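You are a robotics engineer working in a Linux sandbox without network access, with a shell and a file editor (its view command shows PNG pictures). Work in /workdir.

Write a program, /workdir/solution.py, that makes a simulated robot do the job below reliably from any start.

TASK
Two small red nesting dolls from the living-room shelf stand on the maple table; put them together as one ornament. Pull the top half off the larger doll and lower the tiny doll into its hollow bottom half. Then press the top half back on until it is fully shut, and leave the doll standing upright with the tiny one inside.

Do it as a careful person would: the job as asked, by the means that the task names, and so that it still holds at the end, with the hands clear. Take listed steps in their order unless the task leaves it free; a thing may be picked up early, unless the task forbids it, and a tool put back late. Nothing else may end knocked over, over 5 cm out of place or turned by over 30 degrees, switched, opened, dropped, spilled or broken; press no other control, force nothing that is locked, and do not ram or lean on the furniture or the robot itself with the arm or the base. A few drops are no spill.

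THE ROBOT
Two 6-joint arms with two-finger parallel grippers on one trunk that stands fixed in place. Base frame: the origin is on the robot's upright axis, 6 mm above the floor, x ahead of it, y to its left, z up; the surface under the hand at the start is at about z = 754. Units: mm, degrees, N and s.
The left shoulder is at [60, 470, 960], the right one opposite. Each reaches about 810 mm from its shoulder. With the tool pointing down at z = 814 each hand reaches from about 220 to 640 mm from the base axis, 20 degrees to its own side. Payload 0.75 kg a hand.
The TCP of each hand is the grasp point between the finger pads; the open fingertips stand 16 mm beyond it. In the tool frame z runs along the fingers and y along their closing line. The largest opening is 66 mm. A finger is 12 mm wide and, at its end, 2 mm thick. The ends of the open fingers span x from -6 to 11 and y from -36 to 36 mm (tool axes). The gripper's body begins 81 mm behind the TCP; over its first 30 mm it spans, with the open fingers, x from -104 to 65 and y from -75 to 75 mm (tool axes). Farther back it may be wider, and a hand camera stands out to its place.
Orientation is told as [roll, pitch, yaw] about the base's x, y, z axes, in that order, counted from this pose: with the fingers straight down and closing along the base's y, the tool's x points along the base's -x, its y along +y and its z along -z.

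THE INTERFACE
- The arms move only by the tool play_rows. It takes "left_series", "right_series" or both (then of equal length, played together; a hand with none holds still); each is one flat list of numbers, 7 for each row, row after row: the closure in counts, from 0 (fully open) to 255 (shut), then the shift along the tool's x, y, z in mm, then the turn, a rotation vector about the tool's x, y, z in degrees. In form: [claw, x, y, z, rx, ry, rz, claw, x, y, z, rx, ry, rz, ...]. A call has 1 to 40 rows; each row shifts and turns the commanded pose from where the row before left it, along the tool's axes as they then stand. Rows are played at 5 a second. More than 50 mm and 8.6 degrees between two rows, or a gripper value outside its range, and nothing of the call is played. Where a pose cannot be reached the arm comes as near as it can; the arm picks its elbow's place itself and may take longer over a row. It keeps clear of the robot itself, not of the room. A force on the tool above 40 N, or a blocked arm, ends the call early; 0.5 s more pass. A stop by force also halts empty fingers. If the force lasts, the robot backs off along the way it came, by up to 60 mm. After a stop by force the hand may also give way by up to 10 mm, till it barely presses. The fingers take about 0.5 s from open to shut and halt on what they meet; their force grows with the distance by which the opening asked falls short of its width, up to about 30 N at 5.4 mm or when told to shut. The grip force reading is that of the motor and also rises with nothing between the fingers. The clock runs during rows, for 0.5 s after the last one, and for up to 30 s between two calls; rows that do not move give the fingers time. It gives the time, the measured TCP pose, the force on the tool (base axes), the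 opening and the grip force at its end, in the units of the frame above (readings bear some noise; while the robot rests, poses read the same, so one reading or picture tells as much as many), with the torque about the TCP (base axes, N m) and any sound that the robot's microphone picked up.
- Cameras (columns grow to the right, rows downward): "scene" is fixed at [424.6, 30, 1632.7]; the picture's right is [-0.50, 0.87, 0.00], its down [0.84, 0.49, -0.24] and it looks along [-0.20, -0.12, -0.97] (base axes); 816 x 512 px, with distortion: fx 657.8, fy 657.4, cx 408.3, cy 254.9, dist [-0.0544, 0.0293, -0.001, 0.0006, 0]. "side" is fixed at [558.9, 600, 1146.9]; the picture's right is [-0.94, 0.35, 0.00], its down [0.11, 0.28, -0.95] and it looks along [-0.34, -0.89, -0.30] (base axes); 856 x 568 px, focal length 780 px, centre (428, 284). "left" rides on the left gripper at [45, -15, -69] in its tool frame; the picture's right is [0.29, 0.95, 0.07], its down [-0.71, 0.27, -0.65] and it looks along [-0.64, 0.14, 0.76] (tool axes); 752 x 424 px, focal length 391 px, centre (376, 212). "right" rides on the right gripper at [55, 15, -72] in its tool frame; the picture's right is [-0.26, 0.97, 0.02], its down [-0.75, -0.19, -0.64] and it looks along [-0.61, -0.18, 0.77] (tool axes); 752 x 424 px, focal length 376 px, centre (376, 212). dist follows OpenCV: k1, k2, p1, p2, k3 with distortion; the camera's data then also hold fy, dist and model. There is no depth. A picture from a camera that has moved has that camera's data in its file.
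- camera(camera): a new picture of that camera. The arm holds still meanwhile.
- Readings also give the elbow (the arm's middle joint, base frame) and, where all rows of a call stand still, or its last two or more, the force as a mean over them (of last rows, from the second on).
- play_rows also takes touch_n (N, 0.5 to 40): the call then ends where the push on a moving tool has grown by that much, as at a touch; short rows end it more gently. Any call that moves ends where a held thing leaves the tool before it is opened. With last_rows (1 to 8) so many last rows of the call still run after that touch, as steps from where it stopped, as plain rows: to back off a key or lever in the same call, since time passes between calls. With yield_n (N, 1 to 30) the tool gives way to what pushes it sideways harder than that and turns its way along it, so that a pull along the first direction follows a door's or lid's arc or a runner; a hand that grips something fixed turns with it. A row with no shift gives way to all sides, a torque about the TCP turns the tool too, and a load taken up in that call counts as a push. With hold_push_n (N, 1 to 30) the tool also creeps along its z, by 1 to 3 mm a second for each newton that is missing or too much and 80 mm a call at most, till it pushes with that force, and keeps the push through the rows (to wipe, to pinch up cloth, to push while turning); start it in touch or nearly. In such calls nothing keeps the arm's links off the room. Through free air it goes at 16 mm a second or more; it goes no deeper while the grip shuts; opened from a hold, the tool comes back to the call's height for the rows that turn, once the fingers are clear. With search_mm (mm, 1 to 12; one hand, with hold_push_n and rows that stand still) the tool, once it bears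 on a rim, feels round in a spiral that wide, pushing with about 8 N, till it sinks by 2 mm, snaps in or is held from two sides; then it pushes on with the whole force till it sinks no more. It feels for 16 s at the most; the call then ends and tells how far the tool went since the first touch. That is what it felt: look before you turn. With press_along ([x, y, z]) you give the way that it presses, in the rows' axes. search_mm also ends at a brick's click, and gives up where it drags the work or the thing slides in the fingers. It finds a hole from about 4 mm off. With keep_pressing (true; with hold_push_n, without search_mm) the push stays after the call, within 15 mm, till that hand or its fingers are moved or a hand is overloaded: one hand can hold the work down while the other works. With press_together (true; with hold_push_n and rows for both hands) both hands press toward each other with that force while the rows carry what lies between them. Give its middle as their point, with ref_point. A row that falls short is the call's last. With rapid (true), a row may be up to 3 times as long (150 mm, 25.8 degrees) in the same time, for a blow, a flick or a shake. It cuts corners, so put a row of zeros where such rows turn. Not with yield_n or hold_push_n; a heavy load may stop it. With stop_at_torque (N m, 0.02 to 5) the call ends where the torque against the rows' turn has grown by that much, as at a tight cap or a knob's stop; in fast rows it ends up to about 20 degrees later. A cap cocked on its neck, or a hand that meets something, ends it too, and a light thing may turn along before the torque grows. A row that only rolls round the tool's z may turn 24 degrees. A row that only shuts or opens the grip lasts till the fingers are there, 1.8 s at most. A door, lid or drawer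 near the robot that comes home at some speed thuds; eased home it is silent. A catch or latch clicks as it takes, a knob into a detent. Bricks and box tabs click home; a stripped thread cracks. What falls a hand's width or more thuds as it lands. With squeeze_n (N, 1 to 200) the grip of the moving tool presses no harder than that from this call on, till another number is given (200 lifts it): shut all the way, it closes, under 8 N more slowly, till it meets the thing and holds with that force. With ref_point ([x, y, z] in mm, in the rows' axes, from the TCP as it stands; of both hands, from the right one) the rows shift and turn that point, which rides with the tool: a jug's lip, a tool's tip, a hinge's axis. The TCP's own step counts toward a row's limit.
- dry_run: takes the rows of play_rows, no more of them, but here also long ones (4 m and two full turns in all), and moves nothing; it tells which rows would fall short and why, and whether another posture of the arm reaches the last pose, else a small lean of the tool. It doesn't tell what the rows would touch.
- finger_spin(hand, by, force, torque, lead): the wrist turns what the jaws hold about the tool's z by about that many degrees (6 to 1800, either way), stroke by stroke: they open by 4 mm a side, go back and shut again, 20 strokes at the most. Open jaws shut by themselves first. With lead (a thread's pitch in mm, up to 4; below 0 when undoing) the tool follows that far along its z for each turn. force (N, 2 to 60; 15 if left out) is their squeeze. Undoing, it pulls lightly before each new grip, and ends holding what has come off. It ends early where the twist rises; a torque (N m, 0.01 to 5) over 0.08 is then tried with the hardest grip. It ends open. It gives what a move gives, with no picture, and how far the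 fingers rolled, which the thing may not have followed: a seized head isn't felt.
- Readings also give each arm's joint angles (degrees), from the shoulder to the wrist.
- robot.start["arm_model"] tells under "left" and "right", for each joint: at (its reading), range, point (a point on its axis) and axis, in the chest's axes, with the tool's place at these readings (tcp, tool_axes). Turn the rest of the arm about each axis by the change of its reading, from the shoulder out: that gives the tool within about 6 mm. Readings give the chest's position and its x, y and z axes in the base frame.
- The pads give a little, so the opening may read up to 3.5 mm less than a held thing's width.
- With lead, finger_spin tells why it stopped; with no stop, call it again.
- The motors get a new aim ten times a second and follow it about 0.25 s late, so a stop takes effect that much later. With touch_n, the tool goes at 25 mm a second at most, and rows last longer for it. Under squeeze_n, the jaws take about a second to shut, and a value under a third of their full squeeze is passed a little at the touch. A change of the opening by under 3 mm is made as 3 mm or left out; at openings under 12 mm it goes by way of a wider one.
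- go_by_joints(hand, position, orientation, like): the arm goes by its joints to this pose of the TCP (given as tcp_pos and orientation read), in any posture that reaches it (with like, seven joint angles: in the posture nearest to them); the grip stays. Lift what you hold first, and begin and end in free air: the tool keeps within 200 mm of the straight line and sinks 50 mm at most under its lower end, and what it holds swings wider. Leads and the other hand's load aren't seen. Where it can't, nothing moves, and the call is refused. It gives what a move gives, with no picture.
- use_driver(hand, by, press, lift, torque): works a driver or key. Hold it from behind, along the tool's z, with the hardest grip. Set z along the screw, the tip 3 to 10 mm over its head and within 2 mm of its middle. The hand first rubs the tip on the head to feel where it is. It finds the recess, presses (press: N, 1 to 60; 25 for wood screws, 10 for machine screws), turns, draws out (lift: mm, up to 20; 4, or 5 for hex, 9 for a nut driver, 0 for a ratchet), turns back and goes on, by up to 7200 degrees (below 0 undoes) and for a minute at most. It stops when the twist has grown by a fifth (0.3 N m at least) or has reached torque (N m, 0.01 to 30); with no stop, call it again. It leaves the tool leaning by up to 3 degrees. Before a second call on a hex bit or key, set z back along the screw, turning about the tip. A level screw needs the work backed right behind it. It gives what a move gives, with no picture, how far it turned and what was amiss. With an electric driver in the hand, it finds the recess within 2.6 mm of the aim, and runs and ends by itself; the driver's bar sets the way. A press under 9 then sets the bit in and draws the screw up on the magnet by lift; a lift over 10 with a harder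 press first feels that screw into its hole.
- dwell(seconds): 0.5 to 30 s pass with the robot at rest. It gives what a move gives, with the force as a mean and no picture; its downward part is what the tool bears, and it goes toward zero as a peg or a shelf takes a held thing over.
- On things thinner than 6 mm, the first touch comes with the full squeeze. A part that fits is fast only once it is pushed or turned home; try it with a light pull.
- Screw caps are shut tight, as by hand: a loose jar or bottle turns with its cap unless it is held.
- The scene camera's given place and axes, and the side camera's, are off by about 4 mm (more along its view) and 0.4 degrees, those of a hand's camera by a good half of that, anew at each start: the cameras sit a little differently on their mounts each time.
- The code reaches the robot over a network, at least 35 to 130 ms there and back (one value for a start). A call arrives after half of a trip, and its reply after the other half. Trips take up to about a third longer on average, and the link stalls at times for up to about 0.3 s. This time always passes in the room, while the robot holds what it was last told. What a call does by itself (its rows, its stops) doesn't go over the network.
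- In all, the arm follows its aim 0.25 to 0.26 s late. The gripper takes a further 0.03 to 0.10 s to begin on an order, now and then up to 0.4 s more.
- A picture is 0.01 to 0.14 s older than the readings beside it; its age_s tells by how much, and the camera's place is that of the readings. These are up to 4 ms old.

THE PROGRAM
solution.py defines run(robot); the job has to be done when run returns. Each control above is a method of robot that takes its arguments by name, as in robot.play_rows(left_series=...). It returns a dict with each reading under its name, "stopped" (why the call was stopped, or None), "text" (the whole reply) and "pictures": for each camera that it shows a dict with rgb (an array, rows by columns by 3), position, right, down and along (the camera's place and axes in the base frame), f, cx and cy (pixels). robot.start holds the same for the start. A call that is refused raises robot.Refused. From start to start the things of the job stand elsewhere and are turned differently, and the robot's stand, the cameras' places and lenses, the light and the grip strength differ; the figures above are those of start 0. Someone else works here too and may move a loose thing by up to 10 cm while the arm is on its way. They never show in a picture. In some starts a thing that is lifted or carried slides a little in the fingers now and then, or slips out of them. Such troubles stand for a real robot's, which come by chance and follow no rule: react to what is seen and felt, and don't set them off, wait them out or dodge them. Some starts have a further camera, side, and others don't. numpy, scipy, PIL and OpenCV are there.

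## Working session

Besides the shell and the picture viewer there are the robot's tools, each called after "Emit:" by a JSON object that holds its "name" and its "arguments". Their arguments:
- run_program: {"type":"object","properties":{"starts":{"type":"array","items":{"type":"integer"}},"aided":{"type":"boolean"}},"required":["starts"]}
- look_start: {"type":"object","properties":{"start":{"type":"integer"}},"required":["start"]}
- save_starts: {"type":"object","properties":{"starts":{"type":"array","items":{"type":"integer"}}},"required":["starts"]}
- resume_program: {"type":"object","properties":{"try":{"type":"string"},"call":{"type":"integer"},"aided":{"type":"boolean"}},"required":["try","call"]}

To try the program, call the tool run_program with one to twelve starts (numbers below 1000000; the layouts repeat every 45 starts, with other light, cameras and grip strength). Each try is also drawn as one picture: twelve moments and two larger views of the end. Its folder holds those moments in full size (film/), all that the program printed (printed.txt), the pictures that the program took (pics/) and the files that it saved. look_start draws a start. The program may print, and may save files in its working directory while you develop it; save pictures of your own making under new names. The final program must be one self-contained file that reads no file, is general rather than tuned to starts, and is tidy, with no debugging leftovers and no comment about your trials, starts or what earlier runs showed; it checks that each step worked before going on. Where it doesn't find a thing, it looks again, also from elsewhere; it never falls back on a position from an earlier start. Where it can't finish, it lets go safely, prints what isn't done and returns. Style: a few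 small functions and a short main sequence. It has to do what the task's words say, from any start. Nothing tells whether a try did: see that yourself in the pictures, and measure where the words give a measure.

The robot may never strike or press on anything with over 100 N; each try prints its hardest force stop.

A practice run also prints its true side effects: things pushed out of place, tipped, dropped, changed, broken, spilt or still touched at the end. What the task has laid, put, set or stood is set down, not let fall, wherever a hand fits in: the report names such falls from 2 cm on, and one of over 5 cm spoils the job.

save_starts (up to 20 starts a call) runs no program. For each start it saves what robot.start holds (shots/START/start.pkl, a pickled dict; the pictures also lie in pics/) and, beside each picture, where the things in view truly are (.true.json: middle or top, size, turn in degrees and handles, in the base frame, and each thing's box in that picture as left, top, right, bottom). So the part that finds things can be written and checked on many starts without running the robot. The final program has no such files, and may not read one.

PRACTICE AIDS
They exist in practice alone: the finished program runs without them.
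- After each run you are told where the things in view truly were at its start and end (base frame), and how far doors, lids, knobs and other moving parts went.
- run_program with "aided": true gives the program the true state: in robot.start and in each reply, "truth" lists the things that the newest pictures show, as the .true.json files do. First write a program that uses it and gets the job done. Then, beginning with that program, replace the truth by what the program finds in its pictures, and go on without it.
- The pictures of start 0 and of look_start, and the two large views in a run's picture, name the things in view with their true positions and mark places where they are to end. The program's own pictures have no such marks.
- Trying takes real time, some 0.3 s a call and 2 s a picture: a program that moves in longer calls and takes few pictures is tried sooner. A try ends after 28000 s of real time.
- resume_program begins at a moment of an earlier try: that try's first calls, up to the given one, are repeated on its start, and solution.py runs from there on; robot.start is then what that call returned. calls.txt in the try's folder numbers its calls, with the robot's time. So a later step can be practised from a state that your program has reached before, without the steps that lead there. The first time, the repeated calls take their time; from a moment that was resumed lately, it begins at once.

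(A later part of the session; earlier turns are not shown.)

```bash
cd /workdir && cat src/5_job.py
```

```text
# ---------------------------------------------------------------- finding

USUAL_SIZE, USUAL_TABLE = 55.0, 760.0  # first guesses only; both are then measured
GOOD_FIT, FAIR_FIT = 0.6, 0.39  # scores that tell what a thing is, and where a known one is
# Poses high at an arm's own side (x, y and heading for the right one), its camera on the table.
LOOKOUTS = [(300, -280, 45), (420, -380, 90), (330, -520, -30)]


def rise(arm):
    arm.go(np.r_[arm.pos[:2], max(arm.pos[2], USUAL_TABLE + 130)], arm.axes)


def stand_by(arm, lookout=LOOKOUTS[0]):
    x, y, heading = lookout
    rise(arm)
    arm.go(np.array([x, y * arm.side, USUAL_TABLE + 230]), attitude(heading * arm.side, 90), 40)


class Finder:
    """Keeps track of the dolls' size and of where their parts are."""

    def __init__(self, robot):
        self.link = Link(robot, self.listen)
        self.holder, self.worker = self.arms = [Arm(self.link, "left"), Arm(self.link, "right")]
        self.size, self.sized = USUAL_SIZE, False  # the larger doll's height
        self.parts = {DOLL, TINY}  # what there is apart from each other
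        self.places, self.misses = {}, []  # where parts were last seen, and sought in vain
        self.joined = True  # whether the top is fast on the cup

    def listen(self, sounds):
        """The halves part with a pop and go home with a snap, though either may go unheard."""
        if "pop" in sounds or "snap" in sounds:
            self.joined = sounds.rfind("snap") > sounds.rfind("pop")

    def scene(self):
        view = View(self.link.picture("scene"))
        for arm in self.arms:
            arm.obstacles = np.unique(np.r_[arm.obstacles, view.books(USUAL_TABLE + 40)], axis=0)
        return view

    def views(self):
        """Pictures of the table: from the scene camera, then also from the free hands elsewhere."""
        yield self.scene()
        for lookout, arm in product(LOOKOUTS, self.arms):
            if not arm.part:
                stand_by(arm, lookout)
                yield self.scene()
                yield arm.look()

    def unlikeness(self, part, place, diameter, within):
        """How badly a red spot suits a part, by its size and by where the part was before."""
        odd_size = ((diameter / (0.45 * part.scale * self.size) - 1) / 0.15) ** 2
        moved = norm(place - self.places.get(part, place))
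        missed = sum(what is part and norm(place - where) < 20 for what, where in self.misses)
        remote = moved > within or min(norm(place - arm.shoulder) for arm in self.arms) > 800
        return min(odd_size, 3) + np.sqrt(moved / 20) + 2 * missed + 9 * remote

    def survey(self, view, within=130):
        """Notes the places of the loose parts that a picture shows, and returns these parts."""
        parts = list(self.parts - {CUP} - {arm.part for arm in self.arms})
        spots = [(head - 30 * UP, diameter) for head, diameter in view.heads(USUAL_TABLE + 30)
                 if CUP not in self.parts or norm((head - self.places[CUP]) * FLAT) > 20]
        costs = np.full((len(parts), len(spots) + 2), 9.0)
        for (i, part), (rank, spot) in product(enumerate(parts), enumerate(spots)):
            costs[i, rank] = self.unlikeness(part, *spot, within) + rank / 2
        found = {part: spots[k][0] for part, k in zip(parts, linear_sum_assignment(costs)[1]) if k < len(spots)}
        print("   survey", *[np.r_[p[:2], d].round().astype(int) for p, d in spots], *["%s %s" % (k.name[:3], v[:2].astype(int)) for k, v in found.items()])  # DEBUG
        self.places.update(found)
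        return set(found)

    def find(self, *parts):
        missing = set(parts)
        for count, view in enumerate(self.views()):
            missing -= self.survey(view, min(130 + 90 * count, 400))
            if not missing:
                return
        self.misses.clear()
        raise Trouble(f"the {missing.pop().name} is nowhere to be seen")

    def see(self, arm, part, guess, doubt):
        """Finds a part with a hand's camera, searching more widely if need be."""
        view = arm.look()
        fit = view.fit(part, self.size, guess.p, guess.R, doubt)
        if fit.score < 0.5:
            fit = best([fit, view.fit(part, self.size, guess.p, guess.R, 2 * doubt)])
        if fit.score < FAIR_FIT:
            raise Trouble(f"the {arm.name} camera does not show the {part.name} where it should be")
        return fit

    def look_at(self, arm, part, place, heading):
        """Brings a hand's camera near a place and sees how the part stands or lies there."""
        if strain(arm, place, heading, WORKER_PITCH) > 100:
            raise Trouble(f"the {part.name} is out of reach")
        guess, R, rise = place + arm.bias, attitude(heading, 66), 40 * part.scale
        arm.open()
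        arm.go(guess + turn("z", heading) @ (-80, 0, 80) - R @ TIP, R)
        if part is self.worker.part:
            return self.see(arm, part, Fit(0, guess, arm.tilt), 40)
        view = arm.look()
        fits = [view.fit(part, self.size, guess, arm.tilt, 45, rise)]
        if fits[0].score < 0.75:
            for bearing in range(0, 360, 30):
                R = arm.tilt @ turn("ZY", [bearing, part.lying])
                length = (part.high - part.low - 0.2) * R[:, 2] * FLAT
                p = guess + part.scale * self.size * (0.3 * UP - length)
                fits.append(view.fit(part, self.size, p, R, 40, rise))
        fit = best([fits[0]._replace(score=fits[0].score + 0.05)] + fits[1:])
        if fit.score < GOOD_FIT:
            self.misses.append((part, place))
            raise Trouble(f"the {part.name} is not where it was")
        return fit

    def tiny_in_cup(self):
        view, cup = self.holder.look(), self.holder.load
        cup = best([cup._replace(score=FAIR_FIT), view.fit(CUP, self.size, cup.p, cup.R, 8)])
        return view.shows_head(raised(cup, SEAM * self.size + 7).p)


# ---------------------------------------------------------------- taking and setting down

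# A point of the tool is put so high on a part's axis; R is the tool's axes in the part's.
Grip = namedtuple("Grip", "point height R")
# The stages of closing in: the hand's offset (tool axes) and lean, its tolerance, the fit's doubt.
APPROACH = [((12, 0, -45), 13, 4, 20), ((-2, 0, -4), 0, 2, 10)] + 3 * [((0, 0, 0), 0, 0.9, 5)]
SQUEEZE = {DOLL: 200, TOP: 200, CUP: 200, TINY: 18}


def grip_pose(fit, grip, offset=(0, 0, 0), lean=0):
    R = fit.R @ grip.R @ turn("y", lean)
    return raised(fit, grip.height).p + R @ np.subtract(offset, grip.point), R


class Handler(Finder):
    """Takes parts, carries them and stands them on the table."""

    above_seam = 2.5  # where the worker grips the larger doll
    aloft = False  # whether the hands meet where there is no table under the cup

    def close_in(self, arm, part, fit, grip, stages):
        """Brings the open fingers round a part, looking anew at each stage, and shuts them lightly."""
        cramped = arm is self.worker and norm(self.holder.pos - fit.p) < 45  # by the holder's fingers
        arm.open(BELLY * part.scale * self.size + (7 if cramped else 17))
        for offset, lean, within, doubt in stages:
            arm.reach(*grip_pose(fit, grip, offset, lean), within)
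            fit = self.see(arm, part, fit, doubt)
            if norm(grip_pose(fit, grip)[0] - arm.pos) < 1.3:
                break
        arm.shut(SQUEEZE[part] if self.aloft and arm is self.holder else 8)  # aloft, a slow grip may drop the cup
        return fit

    def measure(self, arm, fit, R):
        """Gauges the larger doll's belly between the fingers' pads, since a picture has no scale."""
        for _ in range(3):
            fit = self.close_in(arm, DOLL, fit, Grip((4, 0, 10), 0.33 * self.size, R), APPROACH[2 * self.sized:3])
            change = (arm.width + PAD_GIVE) / BELLY - self.size
            print("   caliper", arm.name, arm.width, "H %.1f" % (self.size + change))  # DEBUG
            if abs(change) > 10:
                break
            self.size, self.sized = self.size + change, True
            arm.open(BELLY * self.size + 17)
            fit = self.see(arm, DOLL, fit, 15)
            if abs(change) < 1.4:
                return fit
        self.size, self.sized = USUAL_SIZE, False
        raise Trouble("the fingers have missed the larger doll")

    def grasp(self, arm, part, fit, grip, stages):
        fit = self.close_in(arm, part, fit, grip, stages)
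        print('   light', part.name, '%.1f' % (arm.width + PAD_GIVE - BELLY * part.scale * self.size))  # DEBUG
        if not -3 < arm.width + PAD_GIVE - BELLY * part.scale * self.size < 4.5:
            raise Trouble(f"the {arm.name} hand has no good hold of the {part.name}")
        arm.shut(SQUEEZE[part])
        arm.part, arm.load = part, fit

    def grip_for(self, arm, part, heading):
        """The grip on a standing part: the holder's below the seam, the worker's above it."""
        if arm is self.holder:
            return Grip(TIP - (0, 0, 0.7), 0.3 * self.size - 10.3 - self.aloft, attitude(heading, HOLDER_PITCH))
        heights = {DOLL: SEAM * self.size + self.above_seam, TOP: 3.5, TINY: 0.47 * TINY.scale * self.size}
        return Grip(TIP + (1, 0, -1), heights[part], attitude(heading, WORKER_PITCH))

    def take(self, arm, part, place, heading):
        fit, stages = self.look_at(arm, part, place, heading), APPROACH
        self.require_standing(arm, part, fit)
        arm.failures.append((place, heading))
        if not self.sized:
            fit, stages = self.measure(arm, fit, attitude(heading, WORKER_PITCH)), APPROACH[2:]
        self.grasp(arm, part, fit, self.grip_for(arm, part, heading), stages)
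        arm.bias, arm.tilt = arm.load.p - place, arm.load.R
        arm.failures.pop()

    def check_load(self, view):
        """Sees how the worker's load now sits in the fingers."""
        arm = self.worker
        fit = view.fit(arm.part, self.size, arm.load.p, arm.load.R, 8)
        if fit.score < 0.48:
            raise Trouble(f"the {arm.part.name} has slid in the {arm.name} hand")
        arm.load = fit
        print("      . held", arm.held.p, np.degrees(np.cross(UP, attitude(0, WORKER_PITCH) @ arm.held.R[:, 2]))[:2], arm.width)  # DEBUG
        return fit

    def upright(self, place, heading):
        """The worker's pose that holds its load upright at a place, leaning by 8 degrees at most."""
        arm = self.worker
        R = arm.tilt @ attitude(heading, WORKER_PITCH)
        lean = np.degrees(np.cross(R @ arm.held.R[:, 2], arm.tilt[:, 2]))
        R = matrix(lean * 8 / max(norm(lean), 8)) @ R
        return place - R @ arm.held.p, R

    def carry(self, place, heading, lift):
        """Lifts the worker's load and brings it over a place as this arm reads it."""
        arm = self.worker
        arm.reach(arm.pos + (place[2] + lift - arm.load.p[2]) * UP, arm.axes, 4)
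        arm.go(*self.upright(place + lift * UP, heading), 20)

    def lower(self, p, R):
        """Lowers the worker toward a pose until its load is held up. Tells whether it was."""
        arm = self.worker
        arm.reach(p + 10 * UP, R, 3)
        for depth in range(-2, 17, 3):
            arm.go(p - depth * UP, R, 3, free=False)
            if arm.pos[2] > p[2] - depth + 2.5:
                arm.bear(0)
                return True
        arm.go(p, R)
        return False

    def set_down(self, place, heading):
        """Carries the worker's load to a place and lowers it. Tells whether it stands there."""
        arm = self.worker
        self.carry(place + arm.bias, heading, 58 if arm.part is DOLL else 48)
        with suppress(Trouble):
            self.check_load(arm.look())
        borne = self.lower(*self.upright(place + arm.bias, heading))
        self.places[arm.part], arm.bias = place, arm.load.p - place
        return borne

    def others(self, part):
        """Discs for the other parts."""
        return np.vstack([NOTHING] + [disc(self.places[other], 17 * other.scale) for other in self.parts - {part}])

    def require_standing(self, arm, part, fit):
        """Where a part lies, begins to stand it up and has the step start over."""
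        if stands(fit.R):
            return
        fit = fit._replace(p=fit.p - arm.bias)
        if self.holder.part and norm(self.holder.pos - fit.p) < 300:
            self.holder.let_go()
        free = [arm for arm in self.arms if not arm.part]
        for arm in free:
            stand_by(arm)
        self.stand_up(free, part, fit)
        raise Trouble(f"the {part.name} had fallen over")

    def stand_up(self, arms, part, fit):
        """Grips a lying part from its head's side and stands it up. Where no arm gets round to that
        side, turns it on the table so that one does."""
        place, bearing = np.r_[fit.p[:2], USUAL_TABLE], azimuth(fit.R)
        _, arm, facing, pitch = plan_lying(arms, place, bearing, self.others(part))
        print("   lying %.1f" % _, arm.name, facing, pitch, "azimuth", bearing)  # DEBUG
        self.worker, self.holder = arm, self.arms[arm is self.arms[0]]
        height = 7 if part is TOP else 0.38 * part.scale * self.size
        grip = Grip((4, 0, 9), height, attitude(0, pitch - part.lying) @ turn("z", facing))
        fit = Fit(0, fit.p + arm.bias, arm.tilt @ turn("ZY", [bearing, part.lying]))
        p, R = grip_pose(fit, grip, (25, 0, -110))
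        arm.go(p + 70 * UP, R)
        self.grasp(arm, part, fit, grip, [((25, 0, -110), 0, 6, 40), ((12, 0, -45), 0, 4, 20)] + APPROACH[1:])
        rest, lay = arm.pos, arm.axes
        arm.reach(rest + 45 * UP, lay, 4)
        spots = [place + turn("z", angle) @ (r, 0, 0) for angle, r in product(range(0, 360, 45), (0, 50))]
        if facing == 0 and pitch > 110:
            _, heading, spot = cheapest((*easiest_heading(arm, spot, self.others(part), NOTHING), spot) for spot in spots)
            self.set_down(spot, heading)
        else:
            _, by = cheapest((strain_at(arm, rest, turn("z", by) @ lay) + abs(by) / 100
                              + plan_lying(arms, place, bearing + by, self.others(part))[0], by)
                             for by in range(-150, 151, 15) if by)
            self.lower(rest, turn("z", by) @ lay)
        arm.let_go()


# ---------------------------------------------------------------- the job

class Job(Handler):
    """The steps of the job. Each can be begun again after trouble."""

    def __init__(self, robot):
        super().__init__(robot)
        self.plan = self.home = self.home_heading = self.top_heading = None
        self.cup = None  # the bottom half as the worker sees it
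        self.nested = False

    def note_halves(self, apart):
        self.parts = ({TOP, CUP} if apart else {DOLL}) | (set() if self.nested else {TINY})

    def heading_for(self, part, place, liked=None):
        holder_hand = footprint(self.plan.place, self.plan.holder_heading, WHOLE_HAND)
        return easiest_heading(self.worker, place, self.others(part),
                               holder_hand if self.holder.part else NOTHING, liked)
< truncated lines 300-325 >
...e * UP, self.plan.heading)
        else:
            self.find(*self.parts)
            place = self.places[DOLL]
            self.adopt(make_plan(self.arms, place, None if self.nested else self.places[TINY], MEETING_PLACES))
            heading = self.plan.heading if self.plan.place is place else self.heading_for(DOLL, place)[1]
            was_joined = self.joined
            self.take(self.worker, DOLL, place, heading)
            if self.home is None:
                self.home, self.home_heading = place, heading
            if was_joined and not self.joined:
                self.above_seam += 1.5
                raise Trouble("the fingers have gripped the seam")
            if self.plan.place is not place:
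                self.aloft = not self.set_down(self.plan.place, self.plan.heading)
            self.take(self.holder, DOLL, self.plan.place, self.plan.holder_heading)
            self.holder.part = CUP
            with suppress(Trouble):
                self.holder.load = self.see(self.holder, DOLL, self.holder.load, 5)
            self.worker.part, self.worker.load = TOP, raised(self.worker.load, SEAM * self.size)
        self.cup = raised(self.check_load(self.worker.look()), -SEAM * self.size)._replace(R=self.worker.tilt)
        self.places[TOP] = self.places[CUP] = self.plan.place

    def fetch(self, part, liked):
        """Has the worker take a part. If that is awkward, the holder first leaves the cup."""
        self.find(part)
        place = self.places[part]
        plan = plan_in_turn(self.arms, self.places[CUP], place)
        if self.holder.part and not self.aloft and self.heading_for(part, place)[0] > plan.cost + 2:
            self.holder.let_go()
        if not self.holder.part:
            for arm in self.arms:
                stand_by(arm)
            self.adopt(plan)
        self.take(self.worker, part, place, self.heading_for(part, place, liked)[1])
        if not self.holder.part:
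            self.cup = Fit(0, plan.place + self.worker.bias, self.worker.tilt)
            self.carry(self.cup.p - turn("z", plan.heading) @ (70, 0, 0), plan.heading, 48)
            self.take(self.holder, CUP, plan.place, plan.holder_heading)

    def sightings(self, doubt):
        """For each hand's camera: its view, and in it the worker's load and the cup."""
        part, near, far = self.worker.part, self.worker.look(), self.holder.look()
        load = self.check_load(near)
        near.hide(outline(near.eye, part, self.size, load.p, load.R)[0])
        cup = near.fit(CUP, self.size, self.cup.p, self.cup.R, doubt)
        gap = load.p - (cup if cup.score > FAIR_FIT else self.cup).p
        far_cup = far.refine(CUP, self.size, self.holder.load.p, self.holder.load.R)
        if far_cup.score < 0.5:
            far_cup = far.fit(CUP, self.size, self.holder.load.p, self.holder.load.R, 8)
        if far_cup.score > GOOD_FIT:
            self.holder.load = far_cup
        across = far_cup.R @ self.cup.R.T
        far_load = far.fit(part, self.size, far_cup.p + across @ gap, across @ load.R, 5)
        for a, b in ((load, cup), (far_load, far_cup)): DBG.append(" ".join(map(str, (b.R.T @ (a.p - raised(b, SEAM * self.size).p), rotvec(b.R.T @ a.R)[:2].round().astype(int), "%.2f %.2f" % (a.score, b.score)))))  # DEBUG
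        sightings = [(view, *fits) for view, *fits in ((near, load, cup), (far, far_load, far_cup))
                     if all(fit.score > FAIR_FIT for fit in fits)]
        if not sightings:
            raise Trouble(f"neither hand sees the {part.name} at the bottom half")
        return sightings

    def offset(self, doubt=10):
        """How far the base of the worker's load is from the middle of the cup's seam.

        Each camera counts mostly across its line of sight; the last estimate fills in the rest."""
        seam, sightings = SEAM * self.size, self.sightings(doubt)
        weights = LEVEL * (2.2 / doubt) ** 2
        total = weights @ self.cup.R.T @ (self.worker.load.p - raised(self.cup, seam).p)
        for view, load, cup in sightings:
            sight = cup.R.T @ unit(load.p - view.eye)
            weight = LEVEL - 0.98 * np.outer(sight, sight)
            weights += weight
            total += weight @ cup.R.T @ (load.p - raised(cup, seam).p)
        offset = np.linalg.solve(weights, total)
        print("    H", DBG[-1], "W", DBG[-2], "=", offset, _truth(_TR[0]))  # DEBUG
        self.cup = raised(self.cup._replace(p=self.worker.load.p - self.cup.R @ offset), -seam)
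        return offset

    def over_cup(self, height):
        return self.upright(raised(self.cup, SEAM * self.size + height).p, self.plan.heading)

    def level_cup(self):
        """Sees how the cup sits in the holder's fingers, and turns it upright if it has tipped."""
        arm = self.holder
        cup = arm.load = self.see(arm, CUP, arm.load, 8)
        lean = np.degrees(np.cross(cup.R[:, 2], arm.tilt[:, 2]))
        print("   lean", lean, "%.2f" % cup.score, _truth(_TR[0]))  # DEBUG
        if norm(lean) > 5:
            middle = raised(cup, 0.3 * self.size).p
            arm.reach(middle + matrix(lean) @ (arm.pos - middle), matrix(lean) @ arm.axes, 2)

    def bring(self, height):
        """Carries the worker's load to the cup and then over it, so far above the seam."""
        arm = self.worker
        self.level_cup()
        before, arm.tilt = turn("z", self.plan.holder_heading) @ (48, 0, 0), self.cup.R
        self.carry(self.cup.p + before, self.plan.heading, SEAM * self.size + 20)
        arm.reach(arm.pos + max(height - self.offset(25)[2], 0) * UP, arm.axes, 3)
        arm.reach(*self.over_cup(height), 2)

    def hover(self, height, within):
        """Centres the worker's load over the cup, its base so far above the seam."""
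        for attempt in range(10):
            if norm((self.offset() - height * UP) * [1, 1, 0.5]) < within + attempt / 12:
                return
            self.worker.reach(*self.over_cup(height), 0.7 * within)
        raise Trouble(f"the {self.worker.part.name} could not be centred over the bottom half")

    def pull(self):
        """Draws the halves apart, harder and harder, until they are seen to part or the grip slides."""
        arm = self.worker
        seat, R, width = arm.pos, arm.axes, arm.width
        for force in range(0, 30, 4):
            self.holder.bear(force / 2)
            arm.go(seat + 12 * UP, R, 4, push=-force, free=False)
            if force:
                self.holder.bear(0)
            if self.offset()[2] > 4:
                self.joined = False
                return
            if self.joined and arm.width < width - 1.8:
                break
        arm.bear(0)
        raise Trouble("the top did not come off")

    def press(self, least):
        """Presses the top down, harder and harder, until it snaps, or from the least force on
        until it looks shut or proves to sit on the lip. Tells how far off it ended."""
        arm, miss = self.worker, np.zeros(3)
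        for force in range(0, 26, 5):
            arm.bear(force)
            if not self.joined:
                miss = self.offset()
            if self.joined or force >= least and not 0.7 < miss[2] < LIP * self.size - 0.5:
                break
        arm.bear(0)
        if not self.joined and arm.tip_height < 1.5:
            self.grasp(arm, TOP, arm.load, self.grip_for(arm, TOP, self.plan.heading), APPROACH[2:])
        return miss

    def top_on_cup(self):
        return norm(self.worker.load.p - raised(self.cup, SEAM * self.size).p) < 5

    def holds_fast(self):
        """Lifts the top a little while the holder watches. Tells whether the cup comes with it."""
        seat, R, cup = self.worker.pos, self.worker.axes, self.holder.load
        self.worker.reach(seat + 7 * UP, R, 1.5)
        seen = self.holder.look().fit(CUP, self.size, raised(cup, 3.5).p, cup.R, 8)
        print("   lifted %.1f %.2f" % (cup.R[:, 2] @ (seen.p - cup.p), seen.score), _truth(_TR[0]))  # DEBUG
        if seen.score < FAIR_FIT or cup.R[:, 2] @ (seen.p - cup.p) < 3.5:
            return False
        self.lower(seat, R)
        return True

    def open_doll(self):
        self.hold_halves()
        self.pull()
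        self.note_halves(apart=True)
        self.top_heading = self.put_aside()
        self.worker.let_go()

    def sink(self):
        """Lowers the tiny doll as far into the cup as the fingers allow. Tells whether it went in."""
        arm = self.worker
        room = arm.tip_height - LIP * self.size - 3
        arm.reach(*self.over_cup(0), 1.5)
        p, R = self.over_cup(-room)
        arm.go(p, R, 3, free=False)
        print("   sink room %.1f short %.1f" % (room, arm.pos[2] - p[2]))  # DEBUG
        self.holder.look()  # DEBUG
        return arm.pos[2] - p[2] < room - 3

    def nest_tiny(self):
        self.fetch(TINY, self.plan.heading)
        self.bring(18)
        for _ in range(4):
            self.hover(8, 1.5)
            if self.sink():
                self.places[TINY] = self.plan.place
                self.worker.let_go(7)  # any wider, its fingers would meet the holder's
                self.nested = self.tiny_in_cup()
                break
            self.worker.reach(*self.over_cup(12), 2)
        if not self.nested:
            raise Trouble("the tiny doll is not in the bottom half")
        self.note_halves(apart=True)

    def close_doll(self):
        if TOP in self.parts:
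            self.fetch(TOP, self.top_heading)
            self.bring(24)
            self.hover(21, 2.5)
            self.hover(9, 2.5)
        else:
            self.hold_halves()
        if not self.aloft:  # the holder only watches, or its fingers would take the worker's push
            self.holder.open(BELLY * self.size + 15)
        descent = -4.5 * UP
        for least_force in range(15, 26):
            if self.joined or not self.aloft and self.top_on_cup() and self.holds_fast():
                self.joined, self.places[DOLL] = True, self.plan.place
                return self.note_halves(apart=False)
            self.hover(LIP * self.size + 2.5, 0.8)
            self.worker.nudge(descent, free=False)
            descent[:2] = np.clip(descent[:2] - 0.4 * self.press(least_force)[:2], -1.5, 1.5)
        raise Trouble("the top does not go on")

    def take_over(self):
        """The holder lets go and leaves the shut doll to the worker."""
        self.holder.open(BELLY * self.size + 15)
        self.worker.part, self.worker.load = DOLL, raised(self.worker.load, -SEAM * self.size)
        self.holder.part = None
        self.worker.bear(0)
        self.holder.let_go()

    def carry_home(self):
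        stand_by(self.holder)
        self.set_down(self.home, self.heading_for(DOLL, self.home, self.home_heading)[1])
        self.aloft = False

    def leave_standing(self):
        """Leaves the shut doll where it stood, sees that it is upright and clears the hands."""
        arm = self.worker
        if self.holder.part:
            if not arm.part:
                self.hold_halves()
            self.take_over()
        else:
            self.find(DOLL)
        place = self.places[DOLL]
        if norm(place - self.home) > 25:
            if not arm.part:
                self.take(arm, DOLL, place, self.heading_for(DOLL, place)[1])
            self.carry_home()
        arm.let_go()
        heading = self.heading_for(DOLL, self.places[DOLL], arm.heading)[1]
        self.require_standing(arm, DOLL, self.look_at(arm, DOLL, self.places[DOLL], heading))
        for arm in self.arms:
            stand_by(arm)
        if not self.joined:
            raise Trouble("the top has come loose again")

    def free_worker(self):
        """Sets down the worker's load, if it has not been lost, and clears the free hands."""
        arm = self.worker
        if self.joined and arm.part and self.holder.part:
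            self.take_over()
        elif arm.part is TOP and self.joined:
            arm.part, arm.load = DOLL, raised(arm.load, -SEAM * self.size)
        if not self.holder.part:
            self.holder.let_go()
            stand_by(self.holder)
        if arm.part is TINY or arm.part is TOP and not (self.holder.part and self.top_on_cup()):
            self.note_halves(apart=True)
            self.put_aside()
        elif arm.part is DOLL and (self.aloft or (arm.load.p - arm.bias)[2] > USUAL_TABLE + 8):
            self.carry_home()
        arm.look()  # DEBUG
        arm.let_go()
        stand_by(arm)

    def take_stock(self, afresh):
        """Sees what is on or in the held cup. The holder keeps it only where that helps."""
        view, cup = self.holder.look(), self.holder.load
        upright, covered = (view.fit(part, self.size, raised(cup, part.low * self.size).p, cup.R, 5).score > limit
                            for part, limit in ((CUP, FAIR_FIT), (TOP, 0.5)))
        self.joined = self.joined and (covered or not upright)
        if not covered and norm((self.places[TINY] - self.plan.place) * FLAT) < 25:
            self.nested = self.nested or self.tiny_in_cup()
        self.note_halves(apart=not covered and not self.joined)
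        if (afresh or covered or not upright) and not self.aloft:
            self.holder.let_go()
            stand_by(self.holder)
        else:
            self.holder.shut(SQUEEZE[CUP])

    def recover(self, afresh):
        """After trouble: frees the worker and finds out how far the job has got."""
        for arm in self.arms:
            arm.practice[:] = 0
            if arm.part and arm.width < 8:
                self.places[arm.part] = np.r_[(arm.load.p - arm.bias)[:2], USUAL_TABLE]
                arm.part = None
        if self.joined:
            self.note_halves(apart=False)
        self.free_worker()
        if self.holder.part:
            self.take_stock(afresh)
        elif DOLL in self.parts and not self.joined:
            place = self.places[TOP] = self.places[CUP] = self.places[DOLL]
            try:
                self.look_at(self.worker, DOLL, place, self.heading_for(DOLL, place)[1])
            except Trouble:
                self.note_halves(apart=True)


def run(robot):
    job = Job(robot)
    for attempt in range(10):
        try:
            if attempt:
                job.recover(afresh=attempt % 3 == 0)
            if DOLL in job.parts and not job.nested:
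                job.open_doll()
            if not job.nested:
                job.nest_tiny()
            if not job.joined:
                job.close_doll()
            job.leave_standing()
            print("Done: the doll stands shut, with the tiny one inside.")
            return
        except Trouble as trouble:
            print(f"Trouble: {trouble}")
    with suppress(Trouble):
        job.recover(afresh=True)
    print("Not done:", "the tiny doll is not inside the larger one." if not job.nested else
          "the top is not shut." if not job.joined else "the doll was not seen standing in its place.")
```

```bash
cd /workdir && cat src/3_arm.py src/4_plan.py
```

```text
# ---------------------------------------------------------------- moving

FLANGE = np.array([[0, 0, 1.0], [0, 1, 0], [-1, 0, 0]])
UPPER_ARM, FOREARM, HAND = np.array([59.55, 0, 300]), 300.0, 199.75
PAD_GIVE = 0.8  # in a light grip the opening reads so much too small
TIP = np.array([9.0, 0, 16])  # the fingertips' lower corner (tool axes)

# Per joint: the lead that its aim needs against weight and friction, and its N m per degree.
SAG = np.array([0, -0.65, 0.06, -0.1, -0.25, 0])
FRICTION = np.array([0.18, 1.3, 0.38, 0.12, 0.19, 0.15])
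STIFFNESS = np.array([3.8, 2.5, 5, 0.5, 4, 1])


def attitude(heading, pitch):
    """Axes of a tool that points along a heading, so far below level, with its camera beneath."""
    return turn("ZY", [heading, pitch]) @ FLANGE


class Link:
    """The robot's controls, with its newest readings and the poses that the hands were told."""

    def __init__(self, robot, listener):
        self.robot, self.listener = robot, listener
        self.reading, self.aims = dict(robot.start), {}

    def call(self, control, **arguments):
        try:
            reply = getattr(self.robot, control)(**arguments)
        except self.robot.Refused as refusal:
            raise Trouble(f"the robot refused: {refusal}")
        self.reading.update(reply)
        self.listener(str(reply.get("heard")))
        if reply.get("stopped"):
            self.aims = {hand: aim for hand, aim in self.aims.items()
                         if f"{hand}_series" not in arguments and f"{hand} hand" not in reply["stopped"]}
            raise Trouble(reply["stopped"])
        return reply

    def picture(self, camera):
        return self.call("camera", camera=camera)["pictures"][camera]


class Arm:
    """One arm with its gripper and camera, steered joint by joint."""

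    def __init__(self, link, name):
        self.link, self.name, self.reading = link, name, link.reading
        self.side = 1 if name == "right" else -1
        self.mirror = np.array([self.side, 1, 1, self.side, 1, self.side])
        self.shoulder = np.array([60, -470.0 * self.side, 960])
        self.part = self.held = None  # what the hand holds, and its fit in the tool's axes
        self.failures = []  # places and headings at which a grip went wrong
        self.obstacles = np.zeros((0, 3))  # discs for the hand to keep clear of
        self.claw, self.sag, self.practice = 0, SAG.copy(), np.zeros(6)
        # How the room appears shifted and tilted to this arm, whose readings are not true.
        self.bias, self.tilt = np.zeros(3), LEVEL
        self.camera_shift = self.calibrate()

    @property
    def pos(self):
        return np.array(self.reading[self.name + "_tcp_pos"])

    @property
    def axes(self):
        return turn("xyz", self.reading[self.name + "_orientation"]) * [-1, 1, -1]

    @property
    def heading(self):
        return azimuth(self.axes)

    @property
    def aim(self):
        return self.link.aims.get(self.name) or (self.pos, self.axes)

    @property
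    def width(self):
        return self.reading[self.name + "_grip_width"]

    @property
    def joints(self):
        return self.ik(self.pos, self.axes, np.delete(self.reading[self.name + "_joint angles"], 2))

    @property
    def load(self):
        """Where the held part is by this arm's readings."""
        return Fit(self.held.score, self.pos + self.axes @ self.held.p, self.axes @ self.held.R)

    @load.setter
    def load(self, fit):
        self.held = Fit(fit.score, self.axes.T @ (fit.p - self.pos), self.axes.T @ fit.R)

    @property
    def tip_height(self):
        """How far the fingertips are above the held part's base."""
        return self.held.R[:, 2] @ (TIP - self.held.p)

    def fk(self, q):
        q = q * self.mirror
        upper = turn("ZY", q[:2])
        fore = upper @ turn("Y", q[2] - 90)
        hand = fore @ turn("XYX", q[3:])
        return self.shoulder + upper @ UPPER_ARM + FOREARM * fore[:, 0] + HAND * hand[:, 0], hand @ FLANGE

    def ik(self, p, R, like=None):
        """Joint angles for a pose, or the outstretched arm for one that is too far off."""
        wrist, upper = p - HAND * R[:, 2] - self.shoulder, norm(UPPER_ARM)
        far = min(norm(wrist), upper + FOREARM - 0.1)
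        swing, lean, crook = np.degrees(np.arctan2([wrist[1], norm(wrist[:2]), UPPER_ARM[0]],
                                                   [wrist[0], wrist[2], UPPER_ARM[2]]))
        lift = lean - crook - np.degrees(np.arccos((upper**2 + far**2 - FOREARM**2) / (2 * upper * far)))
        elbow = crook + np.degrees(np.arccos((far**2 - upper**2 - FOREARM**2) / (2 * upper * FOREARM)))
        fore = turn("ZY", [swing, lift + elbow - 90])
        hand = Rotation.from_matrix(fore.T @ R @ FLANGE.T).as_euler("XYX", degrees=True)
        q = np.r_[swing, lift, elbow, hand] * self.mirror
        flipped = np.r_[q[:3], q[3] % 360 - 180, -q[4], q[5] % 360 - 180]
        return flipped if like is not None and norm(flipped - like) < norm(q - like) else q

    def jacobian(self):
        """The TCP's mm per degree of each joint."""
        q = self.joints
        return np.array([self.fk(q + d)[0] - self.fk(q - d)[0] for d in 0.5 * np.eye(6)]).T

    def play(self, poses, **options):
        """Plays one row for each pose."""
        for first in range(0, len(poses), 40):
            (at, axes), rows = self.aim, []
            for p, R in poses[first:first + 40]:
                shift, spin = (axes.T @ (p - at)).round(1), rotvec(axes.T @ R).round(2)
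                rows += [self.claw, *shift.tolist(), *spin.tolist()]
                at, axes = at + axes @ shift, axes @ matrix(spin)
            self.link.call("play_rows", **{self.name + "_series": rows}, **options)
            self.link.aims[self.name] = at, axes

    def path(self, first, last, count):
        """Poses along a line between two postures. The hand stays level, and pitches down on the
        way to spare the wrist a flip; where that doesn't help, it turns as its joints do."""
        swing = [self.fk(q) for q in np.linspace(first, last, count + 1)]
        line = np.linspace(swing[0][0], swing[-1][0], count + 1)
        ends = [Rotation.from_matrix(swing[k][1] @ FLANGE.T).as_euler("ZXY", degrees=True) for k in (0, -1)]
        bow = np.outer(np.sin(np.linspace(0, np.pi, count + 1)), (0, 0, 1))
        paths = [(35, list(zip(line, [R for _, R in swing])))]
        for dip in range(0, 50, 10):
            poses = list(zip(line, turn("ZXY", np.linspace(*ends, count + 1) + dip * bow) @ FLANGE))
            jump = abs(np.diff([self.ik(*pose) for pose in poses], axis=0)).max()
            paths.append((max(jump, 10) + 0.3 * dip, poses))
        return cheapest(paths)[1]

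    def step(self, change, pace=10, push=0, free=True):
        """Turns the joints by `change`, at `pace` mm a row, bearing down with `push` newtons.

        Moves through free air teach it how far each joint sags."""
        q = self.joints
        lead = self.sag + FRICTION * np.tanh(change / 0.05)
        load = -push * np.degrees(self.jacobian()[2]) / 1000 / STIFFNESS
        count = int(max(norm(self.fk(q + change)[0] - self.pos) / pace, norm(change) / 6)) + 1
        poses = self.path(q + lead + load, q + lead + load + change, count)
        if count > 4:  # on a long way the shoulder may turn back, and its friction with it
            postures = np.array([self.ik(*pose) for pose in poses])
            way = np.tanh(np.gradient(postures[:, 1]) / 0.1)
            postures[:, 1] += self.sag[1] + FRICTION[1] * way - lead[1]
            poses = [self.fk(posture) for posture in postures]
        self.play(spaced([self.aim] + poses[count == 1:]) + poses[-1:])
        if free:
            moved = abs(change) > 0.1
            self.sag += moved * (q + change - self.joints) / np.minimum(self.practice + 1, 6)
            self.sag, self.practice = np.clip(self.sag, SAG - 2, SAG + 2), self.practice + moved

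    def nudge(self, shift, **options):
        """A small shift that leaves the sticky shoulder joint where it is."""
        weights = np.array([0.5, 0, 0.7, 1, 1, 0])
        J = self.jacobian() * weights
        self.step(weights * (J.T @ np.linalg.solve(J @ J.T + 0.3 * LEVEL, shift)), **options)

    def go(self, p, R, pace=30, **options):
        self.step(self.ik(p, R) - self.joints, pace, **options)

    def reach(self, p, R, within=0.9):
        """Goes to a pose nearby and corrects until the readings agree."""
        for _ in range(10):
            if norm(p - self.pos) > 5 or norm(rotvec(R.T @ self.axes)) > 2:
                self.go(p, R, 10)
            elif norm(p - self.pos) > within:
                self.nudge(p - self.pos)
        if norm(p - self.pos) > within + 8:
            raise Trouble(f"the {self.name} hand cannot get to {p.round()}")

    def bear(self, push):
        """Stays where it is and bears down with so many newtons."""
        self.step(np.zeros(6), push=push, free=False)

    def open(self, width=66):
        self.claw = int(np.clip((66 - width) / 0.261, 0, 255))
        self.play([self.aim] * 2)

    def shut(self, force):
        self.claw = 255
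        self.play([self.aim] * 2, squeeze_n=force)

    def let_go(self, by=14):
        """Opens the fingers a little and backs the hand away."""
        self.open(self.width + by)
        self.part = self.held = None
        for up, pace in ((10, 5), (25, 15)):
            self.go(self.pos - 25 * self.axes[:, 2] + up * UP, self.axes, pace)

    def calibrate(self):
        """The error in the camera's given place (tool axes), from how it sees the open fingers."""
        view, points, normals = View(self.reading["pictures"][self.name]), [], []
        for side, corner in product((-1, 1), (0, 1, 3)):
            a, b = (FINGER[corner:corner + 2] * [1, side, 1]) @ self.axes.T + self.pos
            points.append(a + np.linspace(0.15, 0.85, 10)[:, None] * (b - a))
            normals.append(side * unit(np.cross(b - a, points[-1] - view.eye)))
        points, normals = np.vstack(points), np.vstack(normals)
        band, fits = np.zeros(len(points), bool), []
        for shift in np.outer((0, -4, 4, -8, 8), view.axes[2]):
            shift += view.slide(points + shift, normals, band, 35)
            for window in (16, 12, 8, 5, 3):
                miss, J, _ = view.edges(points + shift, normals, band, window)
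                shift += robust_solve(J, miss, window, np.full(3, 0.05))
            fits.append(Fit((abs(miss) < 1.1).mean(), shift, LEVEL))
        return -self.axes.T @ best(fits).p

    def look(self):
        """A new picture from this hand, with its own fingers masked."""
        view = View(self.link.picture(self.name), self.axes @ self.camera_shift)
        finger = FINGER - [0, 33 - self.width / 2, 0]
        finger[[0, 4]] += [[1], [0.7]] * (finger[[0, 4]] - finger[[1, 3]])
        for side in (-1, 1):
            view.hide((finger * [1, side, 1]) @ self.axes.T + self.pos)
        return view


def spaced(poses):
    """The poses after the first, with more put in where one row would be too long."""
    filled = []
    for (p0, R0), (p1, R1) in zip(poses, poses[1:]):
        spin = rotvec(R0.T @ R1)
        count = int(max(norm(p1 - p0) / 45, norm(spin) / 8)) + 1
        filled += [(p0 + t * (p1 - p0), R0 @ matrix(t * spin)) for t in np.arange(1, count + 1) / count]
    return filled


# ---------------------------------------------------------------- planning

WORKER_PITCH, HOLDER_PITCH = 44, 36
BODY_FRONT = 255  # the least x for the gripper's body near the table
HEADINGS = range(-120, 121, 5)
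# Discs (distance behind the fingertips, radius) that cover a hand, and what of it is as low as
# the dolls when its tips are at the table or at the seam.
WHOLE_HAND = np.array([(0, 26), (30, 42), (75, 72), (115, 60)])
HAND_AT_TABLE = np.array([(0, 26), (30, 40), (50, 46), (100, 24)])
HAND_AT_SEAM = np.array([(0, 22), (25, 26), (60, 14), (100, 18)])
NOTHING = np.zeros((0, 3))
# Where the two arms' reaches overlap.
MEETING_PLACES = list(product((400, 450, 500), (-80, -40, 0, 40, 80)))

Plan = namedtuple("Plan", "cost worker holder place heading holder_heading")


def footprint(place, heading, shape):
    return np.c_[place[:2] - shape[:, :1] * turn("z", heading)[:2, 0], shape[:, 1]]


def disc(place, radius):
    return NOTHING if place is None else np.array([[*place[:2], radius]])


def crowding(a, b):
    """A cost that grows as two sets of discs come closer than 20 mm."""
    gap = (norm(a[:, None, :2] - b[:, :2], axis=2) - a[:, 2:] - b[:, 2]).min(initial=20)
    return (2 - gap / 10) ** 2


def strain_at(arm, p, R):
    """A cost that grows as a pose nears the arm's limits or the robot's body."""
    far, q = norm(p - HAND * R[:, 2] - arm.shoulder), abs(arm.ik(p, R))
    excess = np.maximum(0, [(far - 550) / 17, (far - 590) / 3, (280 - far) / 15, (25 - q[4]) / 10,
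                            (q[4] - 85) / 5, (q[3] - 120) / 10, (q[5] - 150) / 5,
                            (BODY_FRONT - (p - 110 * R[:, 2])[0]) / 8])
    return excess @ excess


def strain(arm, place, heading, pitch):
    """The cost of a grip at a place; it grows near obstacles, and where such a grip has failed."""
    R = attitude(heading, pitch)
    failed = sum(norm(place - where) < 25 and abs(heading - how) < 12 for where, how in arm.failures)
    return (strain_at(arm, place + 20 * UP - R @ TIP, R) + (heading / 100) ** 2 + 2 * failed
            + crowding(footprint(place, heading, HAND_AT_TABLE), arm.obstacles))


def easiest_heading(worker, place, things, holder_hand, liked=None):
    """Cost and heading of the worker's best grip at a place, among things and the other hand."""
    return min((strain(worker, place, heading, WORKER_PITCH)
                + crowding(footprint(place, heading, HAND_AT_TABLE), things)
                + crowding(footprint(place, heading, WHOLE_HAND), holder_hand)
                + (0 if liked is None else abs(heading - liked) / 60), heading)
               for heading in HEADINGS)


def plan_at(place, worker, holder, other):
    """The best way for the hands to face each other at a place, their cameras' views crossing."""
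    plans = []
    for heading in HEADINGS:
        facing = heading - 150 * worker.side
        if facing in HEADINGS:
            cost = (strain(worker, place, heading, WORKER_PITCH)
                    + strain(holder, place, facing, HOLDER_PITCH)
                    + crowding(footprint(place, heading, HAND_AT_SEAM), disc(other, 9))
                    + crowding(footprint(place, facing, WHOLE_HAND), disc(other, 12)))
            plans.append((cost, heading, facing))
    cost, heading, facing = min(plans)
    if other is not None:
        cost += easiest_heading(worker, other, disc(place, 17), footprint(place, facing, WHOLE_HAND))[0]
    return Plan(cost, worker, holder, place, heading, facing)


def plan_lying(arms, place, bearing, things):
    """Cost, arm, roll and pitch of the best grip on a lying part whose head points to that bearing."""
    options = []
    for arm, roll, pitch in product(arms, (0, 180), range(54, 130, 12)):
        R = attitude(bearing, pitch) @ turn("z", roll)
        hand = np.c_[place[:2] - np.outer((0, 40), R[:2, 2]), (24, 30)]
        cost = strain_at(arm, place + 25 * UP, R) + crowding(hand, things)
        options.append((cost + (abs(pitch - 126) / 8 if roll == 0 and pitch > 110 else 8), arm, roll, pitch))
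    return cheapest(options)


def make_plan(arms, doll, other, meeting_places):
    """Who does what, and where: at the doll's own place, unless that is cramped or out of reach."""
    plans = []
    for place in [doll] + [np.r_[xy, doll[2]] for xy in meeting_places]:
        for worker, holder in (arms, arms[::-1]):
            fetch = easiest_heading(worker, doll, disc(other, 11), NOTHING)[0]
            detour = 0 if place is doll else 6 + fetch + norm(place - doll) / 100
            if all(detour < plan.cost for plan in plans):
                plan = plan_at(place, worker, holder, other)
                plans.append(plan._replace(cost=plan.cost + detour))
    return cheapest(plans)


def plan_in_turn(arms, cup, other):
    """Who does what where the worker takes the other part before the holder comes to the cup."""
    plans = [plan_at(cup, worker, holder, None) for worker, holder in (arms, arms[::-1])]
    fetches = [easiest_heading(plan.worker, other, disc(cup, 17), NOTHING)[0] for plan in plans]
    return cheapest(plan._replace(cost=plan.cost + fetch) for plan, fetch in zip(plans, fetches))
```

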